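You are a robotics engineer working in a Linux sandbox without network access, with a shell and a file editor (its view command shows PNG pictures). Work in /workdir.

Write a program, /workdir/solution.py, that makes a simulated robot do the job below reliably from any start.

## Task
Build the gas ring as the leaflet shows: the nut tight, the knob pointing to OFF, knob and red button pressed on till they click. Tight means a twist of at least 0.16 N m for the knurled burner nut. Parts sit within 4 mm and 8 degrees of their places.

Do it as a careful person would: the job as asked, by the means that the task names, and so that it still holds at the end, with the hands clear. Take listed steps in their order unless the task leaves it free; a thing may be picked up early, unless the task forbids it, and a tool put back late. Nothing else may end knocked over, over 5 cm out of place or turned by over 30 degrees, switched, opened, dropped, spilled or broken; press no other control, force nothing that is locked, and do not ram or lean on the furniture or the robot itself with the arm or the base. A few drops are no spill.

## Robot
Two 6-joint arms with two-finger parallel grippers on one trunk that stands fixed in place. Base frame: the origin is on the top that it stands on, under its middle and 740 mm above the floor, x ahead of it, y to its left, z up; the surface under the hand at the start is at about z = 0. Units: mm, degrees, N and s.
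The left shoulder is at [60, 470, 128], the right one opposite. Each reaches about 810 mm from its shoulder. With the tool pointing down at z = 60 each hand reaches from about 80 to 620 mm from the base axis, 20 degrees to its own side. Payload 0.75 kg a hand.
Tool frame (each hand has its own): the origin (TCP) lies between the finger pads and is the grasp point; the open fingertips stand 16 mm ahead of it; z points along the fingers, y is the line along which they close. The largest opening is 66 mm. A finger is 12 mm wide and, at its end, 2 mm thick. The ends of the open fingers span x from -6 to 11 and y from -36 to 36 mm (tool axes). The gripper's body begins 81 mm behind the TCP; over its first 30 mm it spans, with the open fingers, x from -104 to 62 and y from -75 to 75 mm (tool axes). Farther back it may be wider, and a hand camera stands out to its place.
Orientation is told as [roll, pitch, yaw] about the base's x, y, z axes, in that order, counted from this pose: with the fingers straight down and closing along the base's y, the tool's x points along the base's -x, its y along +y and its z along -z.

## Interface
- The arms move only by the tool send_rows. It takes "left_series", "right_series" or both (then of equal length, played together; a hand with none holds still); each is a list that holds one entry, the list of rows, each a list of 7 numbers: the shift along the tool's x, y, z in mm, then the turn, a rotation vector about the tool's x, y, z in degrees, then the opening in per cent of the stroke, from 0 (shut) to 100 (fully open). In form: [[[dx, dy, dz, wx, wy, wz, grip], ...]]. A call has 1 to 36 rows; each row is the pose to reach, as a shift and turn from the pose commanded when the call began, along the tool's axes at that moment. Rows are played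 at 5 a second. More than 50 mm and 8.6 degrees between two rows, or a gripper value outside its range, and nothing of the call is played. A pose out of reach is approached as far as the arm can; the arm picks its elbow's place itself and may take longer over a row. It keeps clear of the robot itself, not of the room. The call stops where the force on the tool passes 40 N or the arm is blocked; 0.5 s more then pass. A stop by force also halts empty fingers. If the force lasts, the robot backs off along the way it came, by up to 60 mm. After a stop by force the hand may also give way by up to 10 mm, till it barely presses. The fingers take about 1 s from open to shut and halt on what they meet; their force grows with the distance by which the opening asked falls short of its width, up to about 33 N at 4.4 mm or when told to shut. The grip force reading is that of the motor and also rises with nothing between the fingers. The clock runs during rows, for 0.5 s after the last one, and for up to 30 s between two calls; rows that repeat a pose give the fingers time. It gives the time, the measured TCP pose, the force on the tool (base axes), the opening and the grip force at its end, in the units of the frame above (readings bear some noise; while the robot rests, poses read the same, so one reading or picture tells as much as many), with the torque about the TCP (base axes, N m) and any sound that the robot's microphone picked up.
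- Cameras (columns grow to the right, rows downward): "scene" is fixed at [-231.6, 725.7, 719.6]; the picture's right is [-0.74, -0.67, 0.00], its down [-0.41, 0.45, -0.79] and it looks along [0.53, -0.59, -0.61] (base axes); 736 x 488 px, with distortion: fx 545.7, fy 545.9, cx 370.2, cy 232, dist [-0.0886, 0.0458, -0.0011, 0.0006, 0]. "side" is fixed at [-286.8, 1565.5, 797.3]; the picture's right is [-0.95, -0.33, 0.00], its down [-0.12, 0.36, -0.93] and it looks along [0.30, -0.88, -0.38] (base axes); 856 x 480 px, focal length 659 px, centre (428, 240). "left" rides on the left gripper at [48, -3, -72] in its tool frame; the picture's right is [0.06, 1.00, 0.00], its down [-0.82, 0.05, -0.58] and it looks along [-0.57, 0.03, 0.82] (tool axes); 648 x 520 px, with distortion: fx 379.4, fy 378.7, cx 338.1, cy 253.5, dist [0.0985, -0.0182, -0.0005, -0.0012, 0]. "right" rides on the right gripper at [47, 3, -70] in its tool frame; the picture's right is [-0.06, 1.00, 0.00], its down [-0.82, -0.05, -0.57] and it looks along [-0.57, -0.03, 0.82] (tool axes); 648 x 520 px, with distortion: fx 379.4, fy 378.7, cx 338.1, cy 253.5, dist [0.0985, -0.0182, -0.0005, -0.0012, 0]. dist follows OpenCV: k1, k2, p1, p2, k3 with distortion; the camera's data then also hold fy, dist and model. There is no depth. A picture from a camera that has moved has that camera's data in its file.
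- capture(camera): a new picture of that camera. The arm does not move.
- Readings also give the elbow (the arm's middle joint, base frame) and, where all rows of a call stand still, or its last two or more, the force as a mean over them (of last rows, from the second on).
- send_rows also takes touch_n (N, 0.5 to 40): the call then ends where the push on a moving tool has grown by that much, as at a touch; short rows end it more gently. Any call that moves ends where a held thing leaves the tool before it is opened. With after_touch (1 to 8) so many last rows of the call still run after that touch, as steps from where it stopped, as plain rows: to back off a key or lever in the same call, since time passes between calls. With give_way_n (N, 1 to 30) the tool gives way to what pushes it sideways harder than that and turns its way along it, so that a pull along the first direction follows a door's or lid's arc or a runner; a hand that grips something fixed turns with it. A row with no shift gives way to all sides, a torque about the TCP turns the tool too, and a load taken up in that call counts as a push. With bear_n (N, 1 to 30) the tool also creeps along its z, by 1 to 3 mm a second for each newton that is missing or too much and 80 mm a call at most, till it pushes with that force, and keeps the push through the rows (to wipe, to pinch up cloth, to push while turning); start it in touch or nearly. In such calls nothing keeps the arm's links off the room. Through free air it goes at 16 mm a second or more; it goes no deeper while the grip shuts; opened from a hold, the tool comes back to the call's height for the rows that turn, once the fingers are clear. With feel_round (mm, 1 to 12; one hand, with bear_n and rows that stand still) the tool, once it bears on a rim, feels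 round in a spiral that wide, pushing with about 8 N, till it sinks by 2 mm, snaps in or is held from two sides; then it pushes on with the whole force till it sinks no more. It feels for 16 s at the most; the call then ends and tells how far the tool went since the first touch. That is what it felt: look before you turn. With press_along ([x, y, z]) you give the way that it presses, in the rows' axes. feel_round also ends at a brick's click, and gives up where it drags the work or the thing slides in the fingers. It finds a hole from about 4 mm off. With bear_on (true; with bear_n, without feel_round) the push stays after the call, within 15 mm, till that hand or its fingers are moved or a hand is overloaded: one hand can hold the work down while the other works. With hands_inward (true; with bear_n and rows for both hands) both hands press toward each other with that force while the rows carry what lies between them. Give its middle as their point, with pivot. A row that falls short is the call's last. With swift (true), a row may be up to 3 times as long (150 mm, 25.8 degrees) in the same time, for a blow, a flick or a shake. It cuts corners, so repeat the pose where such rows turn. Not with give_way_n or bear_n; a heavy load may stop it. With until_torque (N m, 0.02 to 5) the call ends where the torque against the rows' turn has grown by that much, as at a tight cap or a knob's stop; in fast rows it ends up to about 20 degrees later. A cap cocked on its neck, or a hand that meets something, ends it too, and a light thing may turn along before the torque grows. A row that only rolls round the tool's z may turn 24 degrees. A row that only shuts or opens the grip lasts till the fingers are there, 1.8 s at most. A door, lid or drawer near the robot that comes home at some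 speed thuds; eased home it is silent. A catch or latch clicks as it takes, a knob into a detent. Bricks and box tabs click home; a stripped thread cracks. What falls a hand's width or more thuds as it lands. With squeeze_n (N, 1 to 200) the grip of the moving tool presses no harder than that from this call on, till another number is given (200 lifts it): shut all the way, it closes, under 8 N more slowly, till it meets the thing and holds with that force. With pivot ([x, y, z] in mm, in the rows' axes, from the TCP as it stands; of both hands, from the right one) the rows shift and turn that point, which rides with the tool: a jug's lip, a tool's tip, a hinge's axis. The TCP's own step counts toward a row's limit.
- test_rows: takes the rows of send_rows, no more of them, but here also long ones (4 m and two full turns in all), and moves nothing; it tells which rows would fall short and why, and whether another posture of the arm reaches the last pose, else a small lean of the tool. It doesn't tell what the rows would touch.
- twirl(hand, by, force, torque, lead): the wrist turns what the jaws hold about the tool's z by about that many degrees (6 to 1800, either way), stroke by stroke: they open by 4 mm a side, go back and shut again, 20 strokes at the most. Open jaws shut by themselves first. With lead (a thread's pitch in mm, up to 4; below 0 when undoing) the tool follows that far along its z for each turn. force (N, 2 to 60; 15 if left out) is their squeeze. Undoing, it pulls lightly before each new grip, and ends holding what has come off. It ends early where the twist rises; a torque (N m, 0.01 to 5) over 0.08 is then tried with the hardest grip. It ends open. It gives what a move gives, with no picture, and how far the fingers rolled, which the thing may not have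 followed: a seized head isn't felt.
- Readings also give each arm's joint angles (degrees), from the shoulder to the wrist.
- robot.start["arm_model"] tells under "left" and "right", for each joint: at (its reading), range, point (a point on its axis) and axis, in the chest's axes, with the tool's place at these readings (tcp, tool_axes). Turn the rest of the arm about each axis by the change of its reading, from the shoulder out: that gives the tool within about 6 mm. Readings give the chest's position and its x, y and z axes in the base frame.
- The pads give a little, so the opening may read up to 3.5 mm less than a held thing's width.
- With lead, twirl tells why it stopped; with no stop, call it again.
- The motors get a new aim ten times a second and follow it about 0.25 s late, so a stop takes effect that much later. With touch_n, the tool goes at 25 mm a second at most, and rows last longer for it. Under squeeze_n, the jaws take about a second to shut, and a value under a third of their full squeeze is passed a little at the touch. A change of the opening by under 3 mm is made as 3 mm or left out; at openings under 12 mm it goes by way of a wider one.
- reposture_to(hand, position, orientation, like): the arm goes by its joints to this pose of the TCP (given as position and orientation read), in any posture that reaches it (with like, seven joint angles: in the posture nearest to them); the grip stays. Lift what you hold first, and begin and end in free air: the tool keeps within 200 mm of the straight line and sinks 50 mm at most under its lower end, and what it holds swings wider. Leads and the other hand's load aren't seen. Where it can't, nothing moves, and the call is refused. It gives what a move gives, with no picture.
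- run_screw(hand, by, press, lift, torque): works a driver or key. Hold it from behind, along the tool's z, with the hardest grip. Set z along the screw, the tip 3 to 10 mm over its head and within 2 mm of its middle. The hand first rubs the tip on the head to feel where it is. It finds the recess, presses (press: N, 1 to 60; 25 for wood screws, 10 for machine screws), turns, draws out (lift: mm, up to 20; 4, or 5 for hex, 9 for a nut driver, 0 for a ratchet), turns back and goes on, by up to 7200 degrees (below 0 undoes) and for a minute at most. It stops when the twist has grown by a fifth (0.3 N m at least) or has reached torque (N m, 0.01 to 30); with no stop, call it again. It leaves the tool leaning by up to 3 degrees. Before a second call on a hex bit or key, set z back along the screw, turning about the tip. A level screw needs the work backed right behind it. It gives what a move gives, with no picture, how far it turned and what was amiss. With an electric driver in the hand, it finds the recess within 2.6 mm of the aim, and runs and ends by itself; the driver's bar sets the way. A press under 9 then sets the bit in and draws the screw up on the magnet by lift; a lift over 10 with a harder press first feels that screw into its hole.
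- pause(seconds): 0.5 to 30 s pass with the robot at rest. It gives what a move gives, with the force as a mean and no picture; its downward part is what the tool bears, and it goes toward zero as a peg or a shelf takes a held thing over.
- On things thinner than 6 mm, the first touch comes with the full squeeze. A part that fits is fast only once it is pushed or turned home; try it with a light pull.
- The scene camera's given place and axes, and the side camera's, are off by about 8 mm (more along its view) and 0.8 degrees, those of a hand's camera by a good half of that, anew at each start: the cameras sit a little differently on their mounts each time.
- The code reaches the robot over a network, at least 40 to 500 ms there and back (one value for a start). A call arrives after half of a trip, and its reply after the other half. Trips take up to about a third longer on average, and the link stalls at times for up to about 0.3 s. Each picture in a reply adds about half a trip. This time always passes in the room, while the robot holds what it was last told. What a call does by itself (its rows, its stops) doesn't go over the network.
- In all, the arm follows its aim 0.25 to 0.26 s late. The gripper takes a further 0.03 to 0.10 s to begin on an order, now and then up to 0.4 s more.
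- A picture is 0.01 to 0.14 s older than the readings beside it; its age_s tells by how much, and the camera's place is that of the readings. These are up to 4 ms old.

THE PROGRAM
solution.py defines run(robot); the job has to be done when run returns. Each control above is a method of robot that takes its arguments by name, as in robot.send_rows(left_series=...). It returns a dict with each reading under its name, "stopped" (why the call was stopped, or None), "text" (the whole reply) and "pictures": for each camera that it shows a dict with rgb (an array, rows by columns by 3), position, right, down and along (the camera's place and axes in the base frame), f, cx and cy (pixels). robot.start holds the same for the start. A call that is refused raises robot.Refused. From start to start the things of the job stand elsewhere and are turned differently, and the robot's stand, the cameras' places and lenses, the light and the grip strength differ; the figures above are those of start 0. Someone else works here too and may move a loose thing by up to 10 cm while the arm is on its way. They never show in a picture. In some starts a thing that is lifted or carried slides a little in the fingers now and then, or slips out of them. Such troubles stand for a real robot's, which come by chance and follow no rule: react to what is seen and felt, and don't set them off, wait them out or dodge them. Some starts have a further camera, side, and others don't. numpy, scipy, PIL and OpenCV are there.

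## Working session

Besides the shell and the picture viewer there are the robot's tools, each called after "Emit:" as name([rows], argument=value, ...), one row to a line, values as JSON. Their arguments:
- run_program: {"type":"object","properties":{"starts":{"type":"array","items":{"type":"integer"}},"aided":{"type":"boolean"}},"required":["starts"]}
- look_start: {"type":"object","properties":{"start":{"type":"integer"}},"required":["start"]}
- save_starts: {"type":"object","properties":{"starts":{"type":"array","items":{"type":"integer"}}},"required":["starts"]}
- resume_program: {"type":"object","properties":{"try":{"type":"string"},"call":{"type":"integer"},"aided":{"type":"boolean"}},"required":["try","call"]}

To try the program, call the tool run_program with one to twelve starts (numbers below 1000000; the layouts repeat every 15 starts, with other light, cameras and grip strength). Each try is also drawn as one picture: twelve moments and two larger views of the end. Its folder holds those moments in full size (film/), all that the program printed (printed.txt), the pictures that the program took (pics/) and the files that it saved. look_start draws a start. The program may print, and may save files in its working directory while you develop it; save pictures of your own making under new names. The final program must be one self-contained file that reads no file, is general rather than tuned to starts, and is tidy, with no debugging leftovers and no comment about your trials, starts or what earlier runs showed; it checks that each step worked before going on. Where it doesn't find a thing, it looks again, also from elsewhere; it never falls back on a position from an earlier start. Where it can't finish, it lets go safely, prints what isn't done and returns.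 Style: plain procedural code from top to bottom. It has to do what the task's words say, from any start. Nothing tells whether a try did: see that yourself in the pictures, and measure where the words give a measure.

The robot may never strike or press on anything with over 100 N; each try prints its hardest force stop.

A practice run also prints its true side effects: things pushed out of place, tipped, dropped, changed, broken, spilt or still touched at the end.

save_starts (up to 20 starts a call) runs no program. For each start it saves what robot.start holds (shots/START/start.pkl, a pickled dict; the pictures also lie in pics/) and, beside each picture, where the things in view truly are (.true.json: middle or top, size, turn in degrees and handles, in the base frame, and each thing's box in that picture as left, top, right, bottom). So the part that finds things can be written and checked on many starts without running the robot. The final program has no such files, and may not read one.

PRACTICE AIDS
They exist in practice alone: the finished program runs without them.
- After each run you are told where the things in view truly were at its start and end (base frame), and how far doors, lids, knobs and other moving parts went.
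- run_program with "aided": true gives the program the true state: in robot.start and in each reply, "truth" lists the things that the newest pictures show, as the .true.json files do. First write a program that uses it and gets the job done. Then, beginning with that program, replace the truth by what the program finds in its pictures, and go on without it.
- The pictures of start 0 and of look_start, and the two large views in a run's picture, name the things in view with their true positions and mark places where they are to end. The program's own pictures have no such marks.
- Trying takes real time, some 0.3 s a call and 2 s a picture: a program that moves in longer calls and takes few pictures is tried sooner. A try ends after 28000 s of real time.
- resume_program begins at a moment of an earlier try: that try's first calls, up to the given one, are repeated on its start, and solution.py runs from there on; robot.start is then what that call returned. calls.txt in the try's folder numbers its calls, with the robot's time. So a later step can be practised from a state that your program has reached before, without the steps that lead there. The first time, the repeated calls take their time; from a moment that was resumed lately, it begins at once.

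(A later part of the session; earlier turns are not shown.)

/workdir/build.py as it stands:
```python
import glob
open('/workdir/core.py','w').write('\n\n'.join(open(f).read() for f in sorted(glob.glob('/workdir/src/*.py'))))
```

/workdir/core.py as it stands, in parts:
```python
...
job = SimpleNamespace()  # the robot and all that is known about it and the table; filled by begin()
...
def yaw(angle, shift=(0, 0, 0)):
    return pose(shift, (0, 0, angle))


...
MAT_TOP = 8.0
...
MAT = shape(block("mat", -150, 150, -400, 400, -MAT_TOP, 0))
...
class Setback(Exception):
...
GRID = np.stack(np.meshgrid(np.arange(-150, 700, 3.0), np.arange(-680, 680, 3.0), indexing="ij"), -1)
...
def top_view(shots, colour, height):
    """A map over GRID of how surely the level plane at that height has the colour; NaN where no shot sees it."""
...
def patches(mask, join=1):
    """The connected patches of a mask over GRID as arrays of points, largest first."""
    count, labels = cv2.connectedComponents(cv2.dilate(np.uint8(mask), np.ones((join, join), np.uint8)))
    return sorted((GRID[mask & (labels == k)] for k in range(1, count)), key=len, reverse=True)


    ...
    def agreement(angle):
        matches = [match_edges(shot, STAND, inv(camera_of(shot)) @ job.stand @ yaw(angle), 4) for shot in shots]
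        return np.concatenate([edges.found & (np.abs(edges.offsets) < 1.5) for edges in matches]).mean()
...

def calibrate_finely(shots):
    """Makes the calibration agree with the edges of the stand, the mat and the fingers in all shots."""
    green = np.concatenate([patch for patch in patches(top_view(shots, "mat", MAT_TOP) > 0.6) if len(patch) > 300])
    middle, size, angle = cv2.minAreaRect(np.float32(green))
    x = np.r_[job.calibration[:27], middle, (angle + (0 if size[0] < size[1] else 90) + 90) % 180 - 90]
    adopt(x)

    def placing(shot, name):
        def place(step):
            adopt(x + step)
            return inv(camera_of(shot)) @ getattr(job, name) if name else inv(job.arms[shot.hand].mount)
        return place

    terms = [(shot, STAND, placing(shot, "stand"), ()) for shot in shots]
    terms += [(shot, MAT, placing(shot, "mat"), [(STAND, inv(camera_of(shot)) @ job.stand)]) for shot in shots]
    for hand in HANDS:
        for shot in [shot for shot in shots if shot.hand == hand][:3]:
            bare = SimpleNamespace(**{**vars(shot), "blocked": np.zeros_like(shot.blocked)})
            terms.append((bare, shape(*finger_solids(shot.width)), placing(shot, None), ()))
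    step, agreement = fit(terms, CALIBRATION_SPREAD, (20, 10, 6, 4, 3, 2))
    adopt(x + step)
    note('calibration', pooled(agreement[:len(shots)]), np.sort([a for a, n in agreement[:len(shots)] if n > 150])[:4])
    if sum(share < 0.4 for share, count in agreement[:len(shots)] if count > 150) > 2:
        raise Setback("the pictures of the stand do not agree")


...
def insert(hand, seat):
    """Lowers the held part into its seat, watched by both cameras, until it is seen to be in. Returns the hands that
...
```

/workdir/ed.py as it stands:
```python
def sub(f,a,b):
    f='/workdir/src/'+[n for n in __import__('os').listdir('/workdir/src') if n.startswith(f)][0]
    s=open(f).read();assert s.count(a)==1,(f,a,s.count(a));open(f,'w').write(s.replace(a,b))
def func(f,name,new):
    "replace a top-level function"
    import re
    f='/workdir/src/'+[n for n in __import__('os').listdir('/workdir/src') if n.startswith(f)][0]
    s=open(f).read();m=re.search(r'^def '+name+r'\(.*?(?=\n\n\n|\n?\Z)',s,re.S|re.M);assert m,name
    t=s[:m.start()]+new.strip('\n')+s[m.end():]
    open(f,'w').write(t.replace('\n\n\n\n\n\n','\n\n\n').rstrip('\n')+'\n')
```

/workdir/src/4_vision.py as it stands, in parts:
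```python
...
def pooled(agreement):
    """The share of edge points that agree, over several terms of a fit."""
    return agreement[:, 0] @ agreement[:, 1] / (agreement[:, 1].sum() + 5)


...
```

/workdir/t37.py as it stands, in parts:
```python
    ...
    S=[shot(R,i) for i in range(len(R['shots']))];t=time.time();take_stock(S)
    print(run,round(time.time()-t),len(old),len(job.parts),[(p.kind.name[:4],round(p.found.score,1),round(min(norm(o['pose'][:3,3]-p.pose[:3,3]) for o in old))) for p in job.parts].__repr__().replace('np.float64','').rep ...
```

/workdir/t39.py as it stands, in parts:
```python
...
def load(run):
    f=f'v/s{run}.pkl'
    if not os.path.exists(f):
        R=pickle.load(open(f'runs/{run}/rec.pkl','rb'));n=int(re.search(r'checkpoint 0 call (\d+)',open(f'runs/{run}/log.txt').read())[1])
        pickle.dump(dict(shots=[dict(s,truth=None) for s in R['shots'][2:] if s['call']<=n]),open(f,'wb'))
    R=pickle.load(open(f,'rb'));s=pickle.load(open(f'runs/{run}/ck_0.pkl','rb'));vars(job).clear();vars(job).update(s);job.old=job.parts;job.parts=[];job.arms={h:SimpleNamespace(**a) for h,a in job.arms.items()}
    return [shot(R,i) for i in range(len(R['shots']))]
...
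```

```bash
cd /workdir && cat src/8_planning.py; cat src/5_room.py
```

```text
# ---------------------------------------------------------------- choosing how to move a part

BACK_OFF = 65  # how far the hand stays back from a grasp to look at the part
ROUNDABOUT = 100  # the cost of a grasp from which the part has to be put down and taken anew
ATTITUDES = np.array([yaw(a) @ pitch(b) @ yaw(c) for a in range(0, 360, 20) for b in range(10, 180, 20)
                      for c in range(0, 360, 20)])


def tilt_of(T):
    """How far a tool pose, or a stack of them, leans from pointing down."""
    return np.degrees(np.arccos(np.clip(-T[..., 2, 2], -1, 1)))


def turns_of(kind, T):
    """The poses in which a part looks as it does in T."""
    return np.array([T @ yaw(angle) for angle in range(0, 360, kind.symmetry or 10)])


def base_of(kind):
    """The mesh and the pose of what a part of this kind sits on."""
    if kind is BURNER_HEAD:
        return CROSS, next(part.pose for part in job.parts if part.kind is BURNER_CROSS)
    return STAND, job.stand


def strain(hand, tools):
    """What it costs the arm to work at each of these tool poses; infinite where it cannot."""
    room = np.min([joint_room(hand, T) for T in (tools, tools @ rise(-BACK_OFF), rise(55) @ tools)], axis=0)
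    stretch = np.maximum(60 - joints_for(hand, tools)[..., 2], 0)
    return np.where(room > 0, (tilt_of(tools) / 25) ** 2 + (np.maximum(25 - room, 0) / 12) ** 2 + (stretch / 7) ** 2, np.inf)


def crowding(T, opening, width, cloud, room=clearance):
    """What it costs that the hand has little room to go in to T and close to a width; infinite where it has none."""
    gap = 5
    for back, sweep in [(0, (opening - width) / 2), (25, 0), (BACK_OFF, 0)]:
        gap = min(gap, room(T @ rise(-back), opening, cloud, sweep) - back / 8)
        if gap < -0.5:
            return np.inf
    return ((5 - gap) / 3) ** 2


def holds(hand, part, T, choice, steepest=60):
    """The ways, cheapest first, in which a hand can hold a part that lies as T with one of the grasps in `choice`."""
    poses, cloud, found = turns_of(part.kind, T), obstacles(part), []
    distance = norm(cloud - apply(T, part.kind.mesh.centre), axis=1)
    near = distance < part.kind.radii[1] + 70
    cloud = np.r_[cloud[near], cloud[~near & (distance < 400)][::7]]
    for grasp in choice:
        tools = poses @ grasp.pose
        costs = strain(hand, tools) + grasp.cost
        found += [SimpleNamespace(hand=hand, grasp=grasp, pose=poses[k],
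                                  cost=costs[k] + crowding(tools[k], grasp.opening, grasp.width, cloud))
                  for k in np.nonzero(np.isfinite(costs) & (tilt_of(tools) < steepest))[0]]
    return sorted((hold for hold in found if np.isfinite(hold.cost)), key=lambda hold: hold.cost)


def placings(hand, part, goal, choice, slack=0):
    """The holds with which a hand can put a part in at the goal."""
    return holds(hand, part, goal, [grasp for grasp in choice if grasp.firm], part.kind.steepest + slack)


def one_per_grasp(found):
    """The cheapest of these holds for each grasp, cheapest first."""
    return sorted({id(hold.grasp): hold for hold in found[::-1]}.values(), key=lambda hold: hold.cost)


def workable(hold, refused):
    """Whether the hand can get to a hold and lift the part without meeting the robot's own body. `refused` gathers
    the tool poses that have come to nothing, so that the like are not tried again."""
    hand, T = hold.hand, hold.pose @ hold.grasp.pose
    if any(hand == known and norm(step_between(T, P)) < 14 for known, P in refused):
        return False
    if (min(norm(T[:2, 3] - axis[:2]) for axis in (*SHOULDER.values(), np.zeros(2))) > 220
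            or accepted(hand, [*swing(hand, tool(hand), T @ rise(-BACK_OFF), 220), T, rise(-6) @ T, rise(55) @ T])):
        return True
    refused.append((hand, T))
    return False


def second_grasp(kind, first, leaves):
    """The cheapest grasp among the holds in `leaves` that a hand can take while the other has the first grasp, with
    its cost; the grasp is None if there is none."""
    giver, best = hand_cloud(first.pose, first.width), (ROUNDABOUT, None)
    turns = turns_of(kind, np.eye(4))[::1 if kind.symmetry else 3]
    options = [(leave, T) for leave in one_per_grasp(leaves) for T in turns @ leave.grasp.pose
               if T[:3, 2] @ first.pose[:3, 2] < 0.4]
    for leave, T in options[:120]:
        cost = leave.cost if leave.cost < best[0] and gap_to(T, leave.grasp.width, giver) > 1.5 else np.inf
        if cost < best[0]:
            cost += 3 * crowding(T, leave.grasp.opening + 3, leave.grasp.opening, giver, gap_to)
        if cost < best[0]:
            cost += 3 * crowding(first.pose, first.opening, first.opening, hand_cloud(T, leave.grasp.width), gap_to)
        if cost < best[0]:
            best = (cost, SimpleNamespace(**{**vars(leave.grasp), "pose": T}))
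    return best


def meeting_pose(giver, first, second):
    """A pose in free air at which one hand can offer a part with the first grasp and the other take it, or None."""
    cloud, best = obstacles()[::3], (np.inf, None)
    for height, y, x in itertools.product((140, 180, 220, 260), (230, 120, 0, -120, -230), (240, 330)):
        poses = pose((x, y * side_of(giver), height)) @ ATTITUDES
        costs = strain(giver, poses @ first.pose) + strain(other(giver), poses @ second.pose) + (height - y / 4) / 40
        for k in np.argsort(costs)[:8]:
            if costs[k] < best[0] and all(clearance(poses[k] @ grasp.pose @ rise(-back), STROKE, cloud) > 25
                                          for grasp in (first, second) for back in (0, BACK_OFF)):
                best = (costs[k], poses[k])
    return best[1]


def first_hold(part, T, goal):
    """How to pick up a part that lies as T so that it can be put at the goal: by the same hand, else by the other one,
    else at all. Returns the cost and the hold, which is None if there is no way."""
    kind, refused = part.kind, list(part.refused)
    takes = {hand: holds(hand, part, T, kind.grasps) for hand in HANDS}
    leaves = {hand: placings(hand, part, goal, kind.grasps) for hand in HANDS}
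    rest = {(leave.hand, id(leave.grasp)): leave.cost for hand in HANDS for leave in one_per_grasp(leaves[hand])}
    for most in (20, np.inf):
        options = [(take.cost + rest.get((hand, id(take.grasp)), ROUNDABOUT), take) for hand in HANDS for take in takes[hand]]
        for cost, take in sorted(options, key=lambda option: option[0]):
            if cost < most and workable(take, refused):
                note('plan', most, take.hand, cost, tilt_of(take.pose @ take.grasp.pose))
                return cost, take
        for take in one_per_grasp(takes["left"])[:100] + one_per_grasp(takes["right"])[:100]:
            key = (take.hand, id(take.grasp))
            rest[key] = min(rest.get(key, np.inf), 10 + second_grasp(kind, take.grasp, leaves[other(take.hand)])[0])
    return np.inf, None
# ---------------------------------------------------------------- keeping clear

def column(x, y, radius, height):
    return lathe("other", [(radius, 0), (radius, height), (0, height)], 16, pose((x, y, 0)))


ROBOT = shape(column(0, 0, 48, 55), column(0, 0, 25, 400), *[column(x, y, radius, height) for x, y, _ in SHOULDER.values()
                                                             for radius, height in [(100, 25), (62, 150)]])
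MAT_BORDER = MAT.cloud[(np.abs(MAT.cloud[:, :2]) > (145, 395)).any(1) & (MAT.cloud[:, 2] > -1)]
HAND_BODY = shape(block("other", -104, 62, -75, 75, -200, -81), block("other", 30, 70, -25, 25, -110, -58),
                  block("other", -21, 36, -55, 55, -81, -42))
HAND_CORNERS = np.array([*itertools.product((-104, 66), (-75, 75), (-81, -200)), (70, 0, -58)], float)


def off_the_mat(points):
    """How far points lie outside the mat along its x and its y; below zero is inside."""
    return np.abs(apply(inv(job.mat), points)[..., :2]) - MAT.vertices[:, :2].max(0)


def above_ground(points):
    """How high points are over the mat or the table."""
    return points[..., 2] - (MAT_TOP if job.mat is None else np.where(off_the_mat(points).max(-1) < 0, MAT_TOP, 0))


def obstacles(but=None):
    """Points on everything that stands on the table, but for one part."""
    clouds = [ROBOT.cloud[::5], *job.scenery]
    clouds += [apply(job.stand, STAND.cloud)] if job.stand is not None else []
    clouds += [apply(part.pose, part.kind.mesh.cloud) for part in job.parts if part is not but and not part.held]
    return np.concatenate(clouds)


@functools.cache
def fingers(width):
    return shape(*finger_solids(width, base=True))


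def hand_cloud(T, opening):
    return apply(T, np.r_[fingers(round(opening)).cloud, HAND_BODY.cloud[::11]])


def arm_cloud(hand):
    """Points on a hand and on what it holds."""
    arm = job.arms[hand]
    load = [apply(arm.load.pose, arm.load.kind.mesh.cloud)] if arm.load else []
    return np.concatenate([hand_cloud(tool(hand), arm.width), *load])


def gap_to(T, opening, cloud, sweep=0):
    """About how far the hand at pose T stays from the cloud's points, up to 40 mm, while each finger closes by `sweep`."""
    x, y, z = inv(T)[:3, :3] @ (cloud - T[:3, 3]).T
    near = (z < 56) & (z > -240) & (np.abs(x + 17) < 127) & (np.abs(y) < 115)
    x, y, z, half = x[near], np.abs(y[near]), z[near], opening / 2
    back = np.clip((16 - z) / 50, 0, 1)
    finger = np.maximum.reduce([z - 16, -36 - z, 0.93 * (-1.4 - 18 * back - x), x - 8.6 - 9.5 * back,
                                half - sweep + 5 * back - y, 0.9 * (y - half - 2 - 24 * back)])
    base = np.maximum.reduce([z + 34, -81 - z, -21 - x, x - 36, y - half - 42])
    camera = np.maximum.reduce([z + 58, -110 - z, 30 - x, x - 70, y - 25])
    body = np.maximum.reduce([z + 81, -200 - z, -104 - x, x - 62, y - 75])
    return np.minimum.reduce([finger, base, camera, body]).min(initial=40)


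def clearance(T, opening, cloud, sweep=0):
    """The same for the cloud and the table."""
    tips = [(x, side * (opening / 2 + 2), 16) for x in (-1.4, 8.6) for side in (-1, 1)]
    return min(gap_to(T, opening, cloud, sweep), above_ground(apply(T, np.r_[HAND_CORNERS, tips])).min())


def accepted(hand, poses):
    """Whether the robot finds that the hand can go through these poses without meeting the robot's own body."""
    arm = job.arms[hand]
    picked = np.array(poses)[np.unique(np.linspace(0, len(poses) - 1, 36).astype(int))]
    rows = rows_for(hand, joints_for(hand, picked) - arm.offsets)
    return "would fall short" not in job.robot.test_rows(**{hand + "_series": [rows]})["text"]


def way_to(hand, T):
    """Tool poses along the lowest way to T that keeps the hand and its load clear of everything, or None."""
    arm, start, cloud = job.arms[hand], tool(hand), np.r_[obstacles(), arm_cloud(other(hand))]
    tree = cKDTree(cloud) if arm.load else None

    def room(P):
        gap = clearance(P, arm.opening, cloud)
        if arm.load:
            carried = apply(P @ arm.seating, arm.load.kind.mesh.cloud[::4])
            gap = min(gap, tree.query(carried, distance_upper_bound=40)[0].min(), above_ground(carried).min())
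        return gap

    needed = min(15, room(start) - 2, room(T) - 2)
    lowest, limit = min(start[2, 3], T[2, 3]), min(-4, joint_room(hand, start) - 1)
    for height in np.arange(lowest, max(lowest + 1, 300), 20):
        poses = swing(hand, start, T, height)
        if joint_room(hand, poses).min() > limit and all(room(P) >= needed for P in poses) and accepted(hand, poses):
            return poses
    return None


def home(hand):
    return yaw(-15 * side_of(hand), (300, side_of(hand) * 480, 240)) @ FINGERS_DOWN


def go(hand, T):
    """Takes the hand to T; if there is no straight way, then from higher up or from a high pose on its own side."""
    def along(poses):
        reply = follow(hand, joints_for(hand, poses))
        if "force" in str(reply["stopped"]):
            raise Setback(f"the {hand} hand has met something on its way")
        return reply["done"]

    if job.arms[hand].adrift:
        renew_command(hand)
    drawn_back = pose(np.r_[0.08 * (SHOULDER[hand] - tool(hand)[:3, 3])[:2], 60]) @ tool(hand)
    for stop in (None, drawn_back, home(hand)):
        if stop is not None and (poses := way_to(hand, stop)) is not None:
            along(poses)
        if (poses := way_to(hand, T)) is not None:
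            return along(poses)
    return False


def go_home(hand):
    return norm(step_between(tool(hand), home(hand))) < 40 or go(hand, home(hand))


def travel(hand, T):
    """Like go, after the other hand has made room."""
    go_home(other(hand))
    return go(hand, T)
```

```bash
cd /workdir && cp -r src old/src_ctx9a && cat > /tmp/e.py <<'EOF'
import sys; sys.path.insert(0,'/workdir')
from ed import *
sub('6','''def calibrate_finely(shots):
    """Makes the calibration agree with the edges of the stand, the mat and the fingers in all shots."""
    green = np.concatenate([patch for patch in patches(top_view(shots, "mat", MAT_TOP) > 0.6) if len(patch) > 300])
    middle, size, angle = cv2.minAreaRect(np.float32(green))
    x = np.r_[job.calibration[:27], middle, (angle + (0 if size[0] < size[1] else 90) + 90) % 180 - 90]
''','''def locate_mat(shots):
    """The place and the turn at which the mat's outline takes in most of its own colour and least of the table's."""
    evidence = np.nan_to_num(top_view(shots, "mat", MAT_TOP) - top_view(shots, "wood", MAT_TOP))
    around, finds = 3.0 * (np.stack(np.indices((291, 291)), -1) - 145), []
    for angle in range(-90, 90):
        outline = (np.abs(around @ yaw(angle)[:2, :2]) <= MAT.vertices[:, :2].max(0)).all(-1)
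        taken_in = cv2.filter2D(evidence, -1, np.float64(outline), borderType=cv2.BORDER_CONSTANT)
        finds.append((taken_in.max(), *GRID.reshape(-1, 2)[taken_in.argmax()], angle))
    return max(finds)[1:]


def calibrate_finely(shots):
    """Makes the calibration agree with the edges of the stand, the mat and the fingers in all shots."""
    x = np.r_[job.calibration[:27], locate_mat(shots)]
''')
sub('6',"np.sort([a for a, n in agreement[:len(shots)] if n > 150])[:4])","np.sort([a for a, n in agreement[:len(shots)] if n > 150])[:4], 'mat', pooled(agreement[len(shots):2 * len(shots)]), step[27:])")
EOF
python /tmp/e.py && python build.py && cat > t40.py <<'EOF'
from t39 import *
for run in [f'039_start{k}' for k in range(60,72)]+[f'038_start{k}' for k in (45,46,49,54)]:
    S=load(run);t=time.time();m=locate_mat(S)
    print(run,m,job.calibration[27:].round(1),round(time.time()-t,1))
EOF
OMP_NUM_THREADS=1 python t40.py 2>&1 | sed 's/np.float64//g'
```

```text
039_start60 ((303.0), (22.0), 0) [302.   20.8  -0. ] 3.2
039_start61 ((309.0), (22.0), 0) [194.   19.2   0.4] 3.3
039_start62 ((312.0), (19.0), -1) [314.1  19.   -0.5] 3.2
039_start63 ((303.0), (19.0), 0) [304.6  20.5   0.2] 3.2
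039_start64 ((306.0), (19.0), 0) [307.3  18.5  -0.2] 3.2
039_start65 ((312.0), (22.0), 1) [311.6  20.5   0.6] 3.2
039_start66 ((309.0), (19.0), 0) [309.1  18.5  -0. ] 3.2
039_start67 ((303.0), (19.0), 0) [303.6  18.2  -0.5] 3.2
039_start68 ((300.0), (19.0), 0) [301.9  19.5   0.3] 3.2
039_start69 ((309.0), (22.0), 0) [308.8  21.2  -0.1] 3.5
039_start70 ((309.0), (19.0), -1) [311.3  17.4  -0.5] 3.2
039_start71 ((306.0), (19.0), 0) [305.4  18.   -0.3] 3.0
038_start45 ((303.0), (22.0), 0) [302.1  20.9   0.1] 3.1
038_start46 ((309.0), (22.0), 1) [310.5  22.5   0.4] 3.3
038_start49 ((306.0), (19.0), 0) [307.4  18.   -0.3] 3.0
038_start54 ((309.0), (22.0), 0) [308.8  21.7  -0.1] 3.1
```

```bash
cd /workdir && ls runs/039_start70 | head -30; tail -30 runs/039_start70/log.txt | cut -c1-220; cat harness.py
```

```text
calls.txt
ck_0.pkl
ck_1.pkl
ck_10.pkl
ck_11.pkl
ck_12.pkl
ck_13.pkl
ck_2.pkl
ck_3.pkl
ck_4.pkl
ck_5.pkl
ck_6.pkl
ck_7.pkl
ck_8.pkl
ck_9.pkl
film
film.png
log.txt
pics
printed.txt
rec.pkl
solution.py
vis
[1140]#275 inspect head [283.6 48.5 53.3] 0.90 0.78 0.65
      truth 280 50 69 yaw -85.0 tilt 0 | mine [278.9  51.1  70.3] -172.1 0.9
[1140] review knob 0.81 [ 0.4 -0.3 -3.6 -0.1 -0.8 -0.2]
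[1140] review head 0.77 [-3.7 0.3 -0.6 -0. 0.5 0.4]
[1140] review support 0.92 [ 0.4 -1.8 -0.1 -1.1 -0.8 -0.3]
[1140] review support 0.80 [ 0.32 0.49 -0.38 0.62 -0.58 -0.53]
[1140] review support 0.76 [-0.01 -0.97 -0.33 -0.38 -0.71 0.04]
[1140] review support 0.87 [ 0.5 -0.6 -0.8 1.3 -0. 0.1]
[1146]#277 inspect head [326.7 80.4 53.8] 1.76 0.82 0.68
      truth 322 82 69 yaw -81.0 tilt 0 | mine [321.4  82.9  70.8] -9.3 1.8
[1146] plan 20 left 4.30 11.73
[1150]#279 before grip [ 0.28 0.15 0.12 -0.24 -0.16 -0.03] 0.82 0.78
[1154]#280 before grip [-0.28 -0.41 -0.07 -0.28 -0.16 0.03] 0.79 0.78
[1157] grip 29.30 [ 0.23 0.56 0.05 -0.02 -0.15 0.1 ]
[1166] sight [281, 282] [-0.9 -0.1 3.1 -0.5 6.5 0.1] [0.29 0.21 0.01] [ 4. 0.9 -0.5 0.1 -0. -5.9] [0.66 0.55 0.64 0.52] [178 99 216 93] miss [-5.2 -1.7 40.4 -3.9 5.3 -0. ]
      truth 318 82 110 yaw -83.0 tilt 2 | mine [317.4  82.9 109.1] 38.7 6.5
[1169] sight [283, 284] [ 1. -0.1 -2.3 -0.4 -4.9 0.1] [0.46 0.25 0.42] [ 0.46 0.72 0.21 -0.01 -0.04 -0.81] [0.91 0.73 0.64 0.41] [161 96 199 90] miss [-1.5 -1. 27.1 2.9 -3.8 0. ]
      truth 320 81 95 yaw -83.0 tilt 5 | mine [318.9  82.4  96.6] 38.5 4.8
[1172] over [ 0.2 -0.4 13.7 0.2 0.1 0.1] F [ 0.6 -1.4 1.6] w 29.30
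[1173] mouth [-0.2 -0.3 5.5 0.1 0.1 -0.1] F [ 1.1 -1.4 1.4] w 29.30
[1174] down [ 0.1 -1.2 1. -0. 0.1 0. ] F [ 0.8 -0.7 2.8] w 29.30
[1176] sight [285, 286] [-0.08 0.04 0.06 0.04 -0.1 -0.02] [ 0.42 0.58 -0.1 ] [ 0.25 -0.49 0.38 0.04 0.01 -0.31] [0.8 0.8 0.5 0.43] [143 25 133 56] miss [ 0.04 -0.68 0.8 -0.39 -0.32 -0. ]
      truth 323 82 69 yaw -83.0 tilt 0 | mine [321.8  83.2  70.5] 38.5 0.6
[1182] sight [287, 288] [ 0.4 -1.2 -1.4 1.1 0.6 0.4] [0.44 0.32 0.22] [ 0.12 -0.57 -0.05 0.06 -0.05 -0.1 ] [0.85 0.89 0.73 0.37] [118 47 142 70] miss [ 0.1 -1.1 1.3 -1.2 -0.1 0. ]
      truth 323 82 69 yaw -83.0 tilt 0 | mine [321.8  82.9  70.6] 37.8 1.3
checkpoint 12 call 1182
[1191]#289 inspect head [284. 48.6 53.4] 1.83 0.78 0.65
      truth 280 50 69 yaw -85.0 tilt 0 | mine [278.9  50.9  70.3] -172.7 1.8
checkpoint 13 call 1191
The gas ring is built.
"dev only: records what the program sees"
import pickle,time,sys,os,numpy as np,cv2,traceback
import core
from core import job
np.set_printoptions(precision=2,suppress=True,linewidth=200)
class Proxy:
    def __init__(s,robot):
        s.r=robot;s.start=robot.start;s.Refused=robot.Refused;s.calls=0;s.truth={};s.log=[];s.said=set();s.keep(robot.start)
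    def keep(s,r):
        t=r.get('truth')
        if t:
            for th in (t if isinstance(t,list) else t.get('things',[])): s.truth.setdefault(th['name'],[]).append((s.calls,th))
    def __getattr__(s,n):
        def f(**kw):
            r=getattr(s.r,n)(**kw);s.calls+=1;s.keep(r)
            if n!='capture':
                known=('head pan','stops so far','clock','left_','right_','chest','left joints','right joints')
                ex=[l for l in r['text'].split('\n') if l.strip() and not l.startswith(known)]
                hp=[l for l in ex if l.startswith('hardest press')];ex=[l for l in ex if l not in s.said];s.said|=set(hp)
                if ex and n!='test_rows': print(f'   [{s.calls} {n}]',' | '.join(ex).replace('; the commanded pose is now the measured one','')[:400])
                s.log.append((s.calls,n,kw,{k:v for k,v in r.items() if k!='pictures'}))
            else: s.last_capture=r
            return r
        return f
_look=core.look;SH=[]
def look(hand):
    shot=_look(hand);shot.n=len(SH);shot.call=job.robot.calls;r=job.robot.last_capture
    SH.append(dict(hand=hand,lens=shot.lens,joints=shot.joints,width=shot.width,call=shot.call,tag=getattr(job,'tag',''),truth=r.get('truth'),
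        tone=np.median(job.arms[hand].tones or [(0.08,0.16,4.7)],axis=0),offsets=job.arms[hand].offsets,mount=job.arms[hand].mount,
        jpg=None,png=cv2.imencode('.png',r['pictures'][hand]['rgb'][...,::-1])[1]))
    return shot
core.look=look
def state(): return {k:v for k,v in vars(job).items() if k not in('robot','debug','shots')}
def finish():
    pickle.dump(dict(shots=SH,state=state(),log=job.robot.log,truth=job.robot.truth),open('rec.pkl','wb'))
def wrap(fn,quiet=False):
    def run(robot):
        t=time.process_time();out=sys.stdout
        if quiet: sys.stdout=open('log.txt','w',buffering=1)
        try: fn(Proxy(robot))
        except Exception: traceback.print_exc(file=sys.stdout);sys.stdout is out or traceback.print_exc(file=out)
        sys.stdout=out
        if quiet: print(' | '.join(l.strip() for l in open('log.txt') if l.startswith(('Setback','Stopped','Not done','The gas'))).replace('Setback: the ','').replace(' has slipped out of the fingers.',' slip')[:700])
        print(*sorted(job.robot.said)[-1:],'cpu',round(time.process_time()-t),'calls',job.robot.calls,'shots',len(SH));finish()
    return run
def note(*a,shot=None,mesh=None,M=None,screens=(),tag=None,base=False):
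    f=lambda v:(f'{v:.2f}' if isinstance(v,(float,np.floating)) else str(np.round(v,2 if np.abs(v).max(initial=0)<1.01 else 1)) if isinstance(v,np.ndarray) else str(v))
    if a[0] is not None: print(f'[{job.robot.calls}]'+(f'#{shot.n}' if shot else ''),' '.join(' '.join(map(f,a)).split()),flush=True)
    if shot is not None:
        os.makedirs('vis',exist_ok=True);p=f'vis/{shot.n:03d}.jpg'
        im=cv2.imread(p) if os.path.exists(p) else np.ascontiguousarray(shot.image[...,::-1])
        if mesh is not None:
            for x,y in core.visible_edges(shot,mesh,M,screens).pixels: cv2.circle(im,(int(x*16),int(y*16)),8,(255,0,255) if base else (0,255,255),-1,cv2.LINE_AA,4)
        if not base: cv2.putText(im,f'{shot.n} {tag or a[0]}',(3,515),0,0.5,(0,255,255),1)
        cv2.imwrite(p,im,[1,92])
def where(h,G,txt):
    a=job.arms[h];note(txt,core.step_between(G@a.seating,core.tool(h)@a.seating),'F',a.force,'w',a.width)
def tell(part):
    r=job.robot.last_capture.get('truth') or [];W=core.inv(job.mat@core.pose((-307,-20,-8)));c=core.apply(W@part.pose,part.kind.mesh.centre)
    r=[t for t in r if t['name'].endswith(part.kind.name)]
    if r:
        t=min(r,key=lambda t:core.norm(c-t['centre']));print('      truth',*map(int,t['centre']),'yaw',t['yaw'],'tilt',t['tilt'],'| mine',np.round(c,1),round(core.bearing((W@part.pose)[:3,0]),1),round(180-core.tilt_of(part.pose),1))
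core.note=note;core.where=where;core.tell=tell
def checkpoint(name):
    "state that a resumed try can load"
    s=state();s['parts']=[dict(vars(p),kind=p.kind.name,found=None) for p in job.parts]
    s['arms']={h:dict(vars(a),load=[p is a.load for p in job.parts].index(True) if a.load else None) for h,a in job.arms.items()}
    pickle.dump(s,open(f'ck_{name}.pkl','wb'));print('checkpoint',name,'call',job.robot.calls)
core.checkpoint=checkpoint
def restore(robot,path):
    s=pickle.load(open('/workdir/runs/'+path+'.pkl','rb'));vars(job).clear();vars(job).update(s);job.robot=robot;K={k.name:k for k in core.KINDS}
    job.parts=[core.SimpleNamespace(**dict(p,kind=K[p['kind']])) for p in s['parts']]
    job.arms={h:core.SimpleNamespace(**dict(a,load=None if a['load'] is None else job.parts[a['load']])) for h,a in s['arms'].items()}
    job.clicks=0
    for a in job.arms.values():
        if not hasattr(a,'sag'): a.sag=a.lags.mean(0);a.play=core.PLAY;a.adrift=True
    core.take_readings(robot.pause(seconds=0.5))
    for p in job.parts:
        if p.seat is not None: p.seat=[t for t in p.kind.seats if np.allclose(t,p.seat)][0]
        vars(p).setdefault('refused',[]);vars(p).setdefault('clicked',False)
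def true_parts():
    W=lambda p:core.apply(job.mat@core.pose((-307,-20,-8)),p);T={}
    for n,l in job.robot.truth.items():
        for c,t in l:
            if n.endswith(('head','support')): T[(n,tuple(t['centre']))]=t
            else: T[n]=t
    return [(k,W(t['centre']),t) for k in core.KINDS for t in T.values() if t['name'].endswith(k.name)]
```

```bash
cd /workdir && cat > t41.py <<'EOF'
import pickle,glob,sys,os
sys.path.insert(0,'/workdir')
import core
for f in sorted(glob.glob(f'runs/{sys.argv[1]}*/rec.pkl')):
    R=pickle.load(open(f,'rb'));T=R['truth']
    if f.endswith('60/rec.pkl'): print(list(T))
    st=[n for n in T if 'stand' in n][0];cr=[n for n in T if n.endswith('cross')][0]
    S=dict(T[st]);o=[];last=None
    for c,t in T[cr]:
        if t['centre'][2]<57 and t['centre'][2]>50 and c in S:
            v=(t['yaw']-S[c]['yaw']+45)%90-45
            if last is None or abs(v-last)>1.5: o.append(f'{c}:{v:.0f}');last=v
    cks=[l.split()[3] for l in open(os.path.dirname(f)+'/log.txt') if l.startswith('checkpoint')]
    print(f[9:16],' '.join(o),'| ck',cks[2:8])
EOF
python t41.py 039
```

```text
['gas ring stand', 'steel drip ring', 'burner cross', 'burner head', 'pan support', 'knurled burner nut', 'gas knob', 'igniter button', 'green parts board', 'gas ring leaflet']
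start60 170:0 239:3 | ck ['178', '333', '379', '424', '472', '521']
start61 195:0 556:2 | ck ['203', '348', '392', '443', '518', '562']
start62 169:0 | ck ['177', '320', '364', '417', '462', '514']
start63 170:0 281:4 446:2 | ck ['178', '313', '362', '405', '455', '503']
start64 175:0 331:4 384:0 | ck ['183', '408', '457', '514', '719', '773']
start65 168:0 261:4 | ck ['176', '322', '403', '455', '507', '567']
start66 170:0 278:4 653:1 | ck ['178', '325', '375', '505', '551', '664']
start67 175:0 246:4 533:2 | ck ['183', '329', '374', '446', '493', '543']
start68 183:0 | ck ['191', '338', '388', '436', '484', '531']
start69 170:0 273:4 | ck ['178', '319', '369', '410', '460', '511']
start70 179:1 288:4 674:-2 | ck ['187', '329', '378', '508', '555', '602']
start71 169:0 238:4 | ck ['177', '324', '372', '421', '470', '519']
```

```bash
cd /workdir && cat > t42.py <<'EOF'
import pickle,glob,sys,os
sys.path.insert(0,'/workdir')
import core
for f in sorted(glob.glob(f'runs/{sys.argv[1]}*/rec.pkl')):
    R=pickle.load(open(f,'rb'));T=R['truth']
    cks=[int(l.split()[3]) for l in open(os.path.dirname(f)+'/log.txt') if l.startswith('checkpoint')]
    S=dict(T['gas ring stand']);o=[];last=None
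    for c,t in T['knurled burner nut']:
        if c>cks[3]-25 and c in S:
            v=(t['yaw']-S[c]['yaw'])%360
            if last is None or abs(v-last)>1.5: o.append(f'{c}:{v:.0f}');last=v
    tq=[(c,round(r['right_torque'][2],2),round(r['left_torque'][2],2)) for c,n,kw,r in R['log'] if cks[3]-22<c<cks[3]-3 and n=='send_rows' and max(abs(r['right_torque'][2]),abs(r['left_torque'][2]))>0.14]
    print(f[9:16],' '.join(o),'| ck',cks[3],tq)
EOF
python t42.py 039
```

```text
start60 309:279 317:263 | ck 333 [(318, 0.01, 0.29), (326, -0.03, -0.22), (327, 0.02, 0.25)]
start61 324:199 325:123 335:121 | ck 348 [(335, 0.01, -0.15), (342, 0.01, 0.21)]
start62 296:190 304:185 305:177 359:179 | ck 320 [(304, -0.01, -0.33), (305, -0.01, 0.16), (313, 0.0, -0.23), (314, -0.01, 0.22)]
start63 289:270 297:264 298:262 306:260 307:256 | ck 313 [(306, 0.0, -0.3), (307, 0.03, 0.28)]
start64 384:164 393:158 | ck 408 [(392, 0.03, -0.29), (393, 0.01, 0.24), (401, -0.01, -0.21), (402, 0.02, 0.28)]
start65 298:70 306:68 307:63 | ck 322 [(306, 0.02, -0.32), (307, -0.03, 0.32), (314, 0.0, 0.15), (316, 0.03, 0.29)]
start66 301:233 310:226 | ck 325 [(310, -0.03, 0.38), (318, 0.01, -0.35), (319, 0.02, 0.52)]
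start67 305:22 315:18 | ck 329 [(314, -0.04, -0.32), (315, 0.0, 0.3), (322, 0.0, -0.33), (323, 0.03, 0.5)]
start68 314:298 325:284 | ck 338 [(332, 0.03, 0.25)]
start69 295:103 304:100 312:95 313:91 | ck 319 [(304, -0.02, -0.22), (305, 0.01, 0.23)]
start70 305:304 314:300 315:294 | ck 329 [(314, 0.0, -0.24), (315, 0.01, 0.45), (322, 0.0, -0.17), (323, 0.04, 0.21)]
start71 300:137 301:81 309:76 310:67 | ck 324 [(310, 0.02, 0.53), (317, 0.02, -0.28), (318, -0.01, 0.31)]
```

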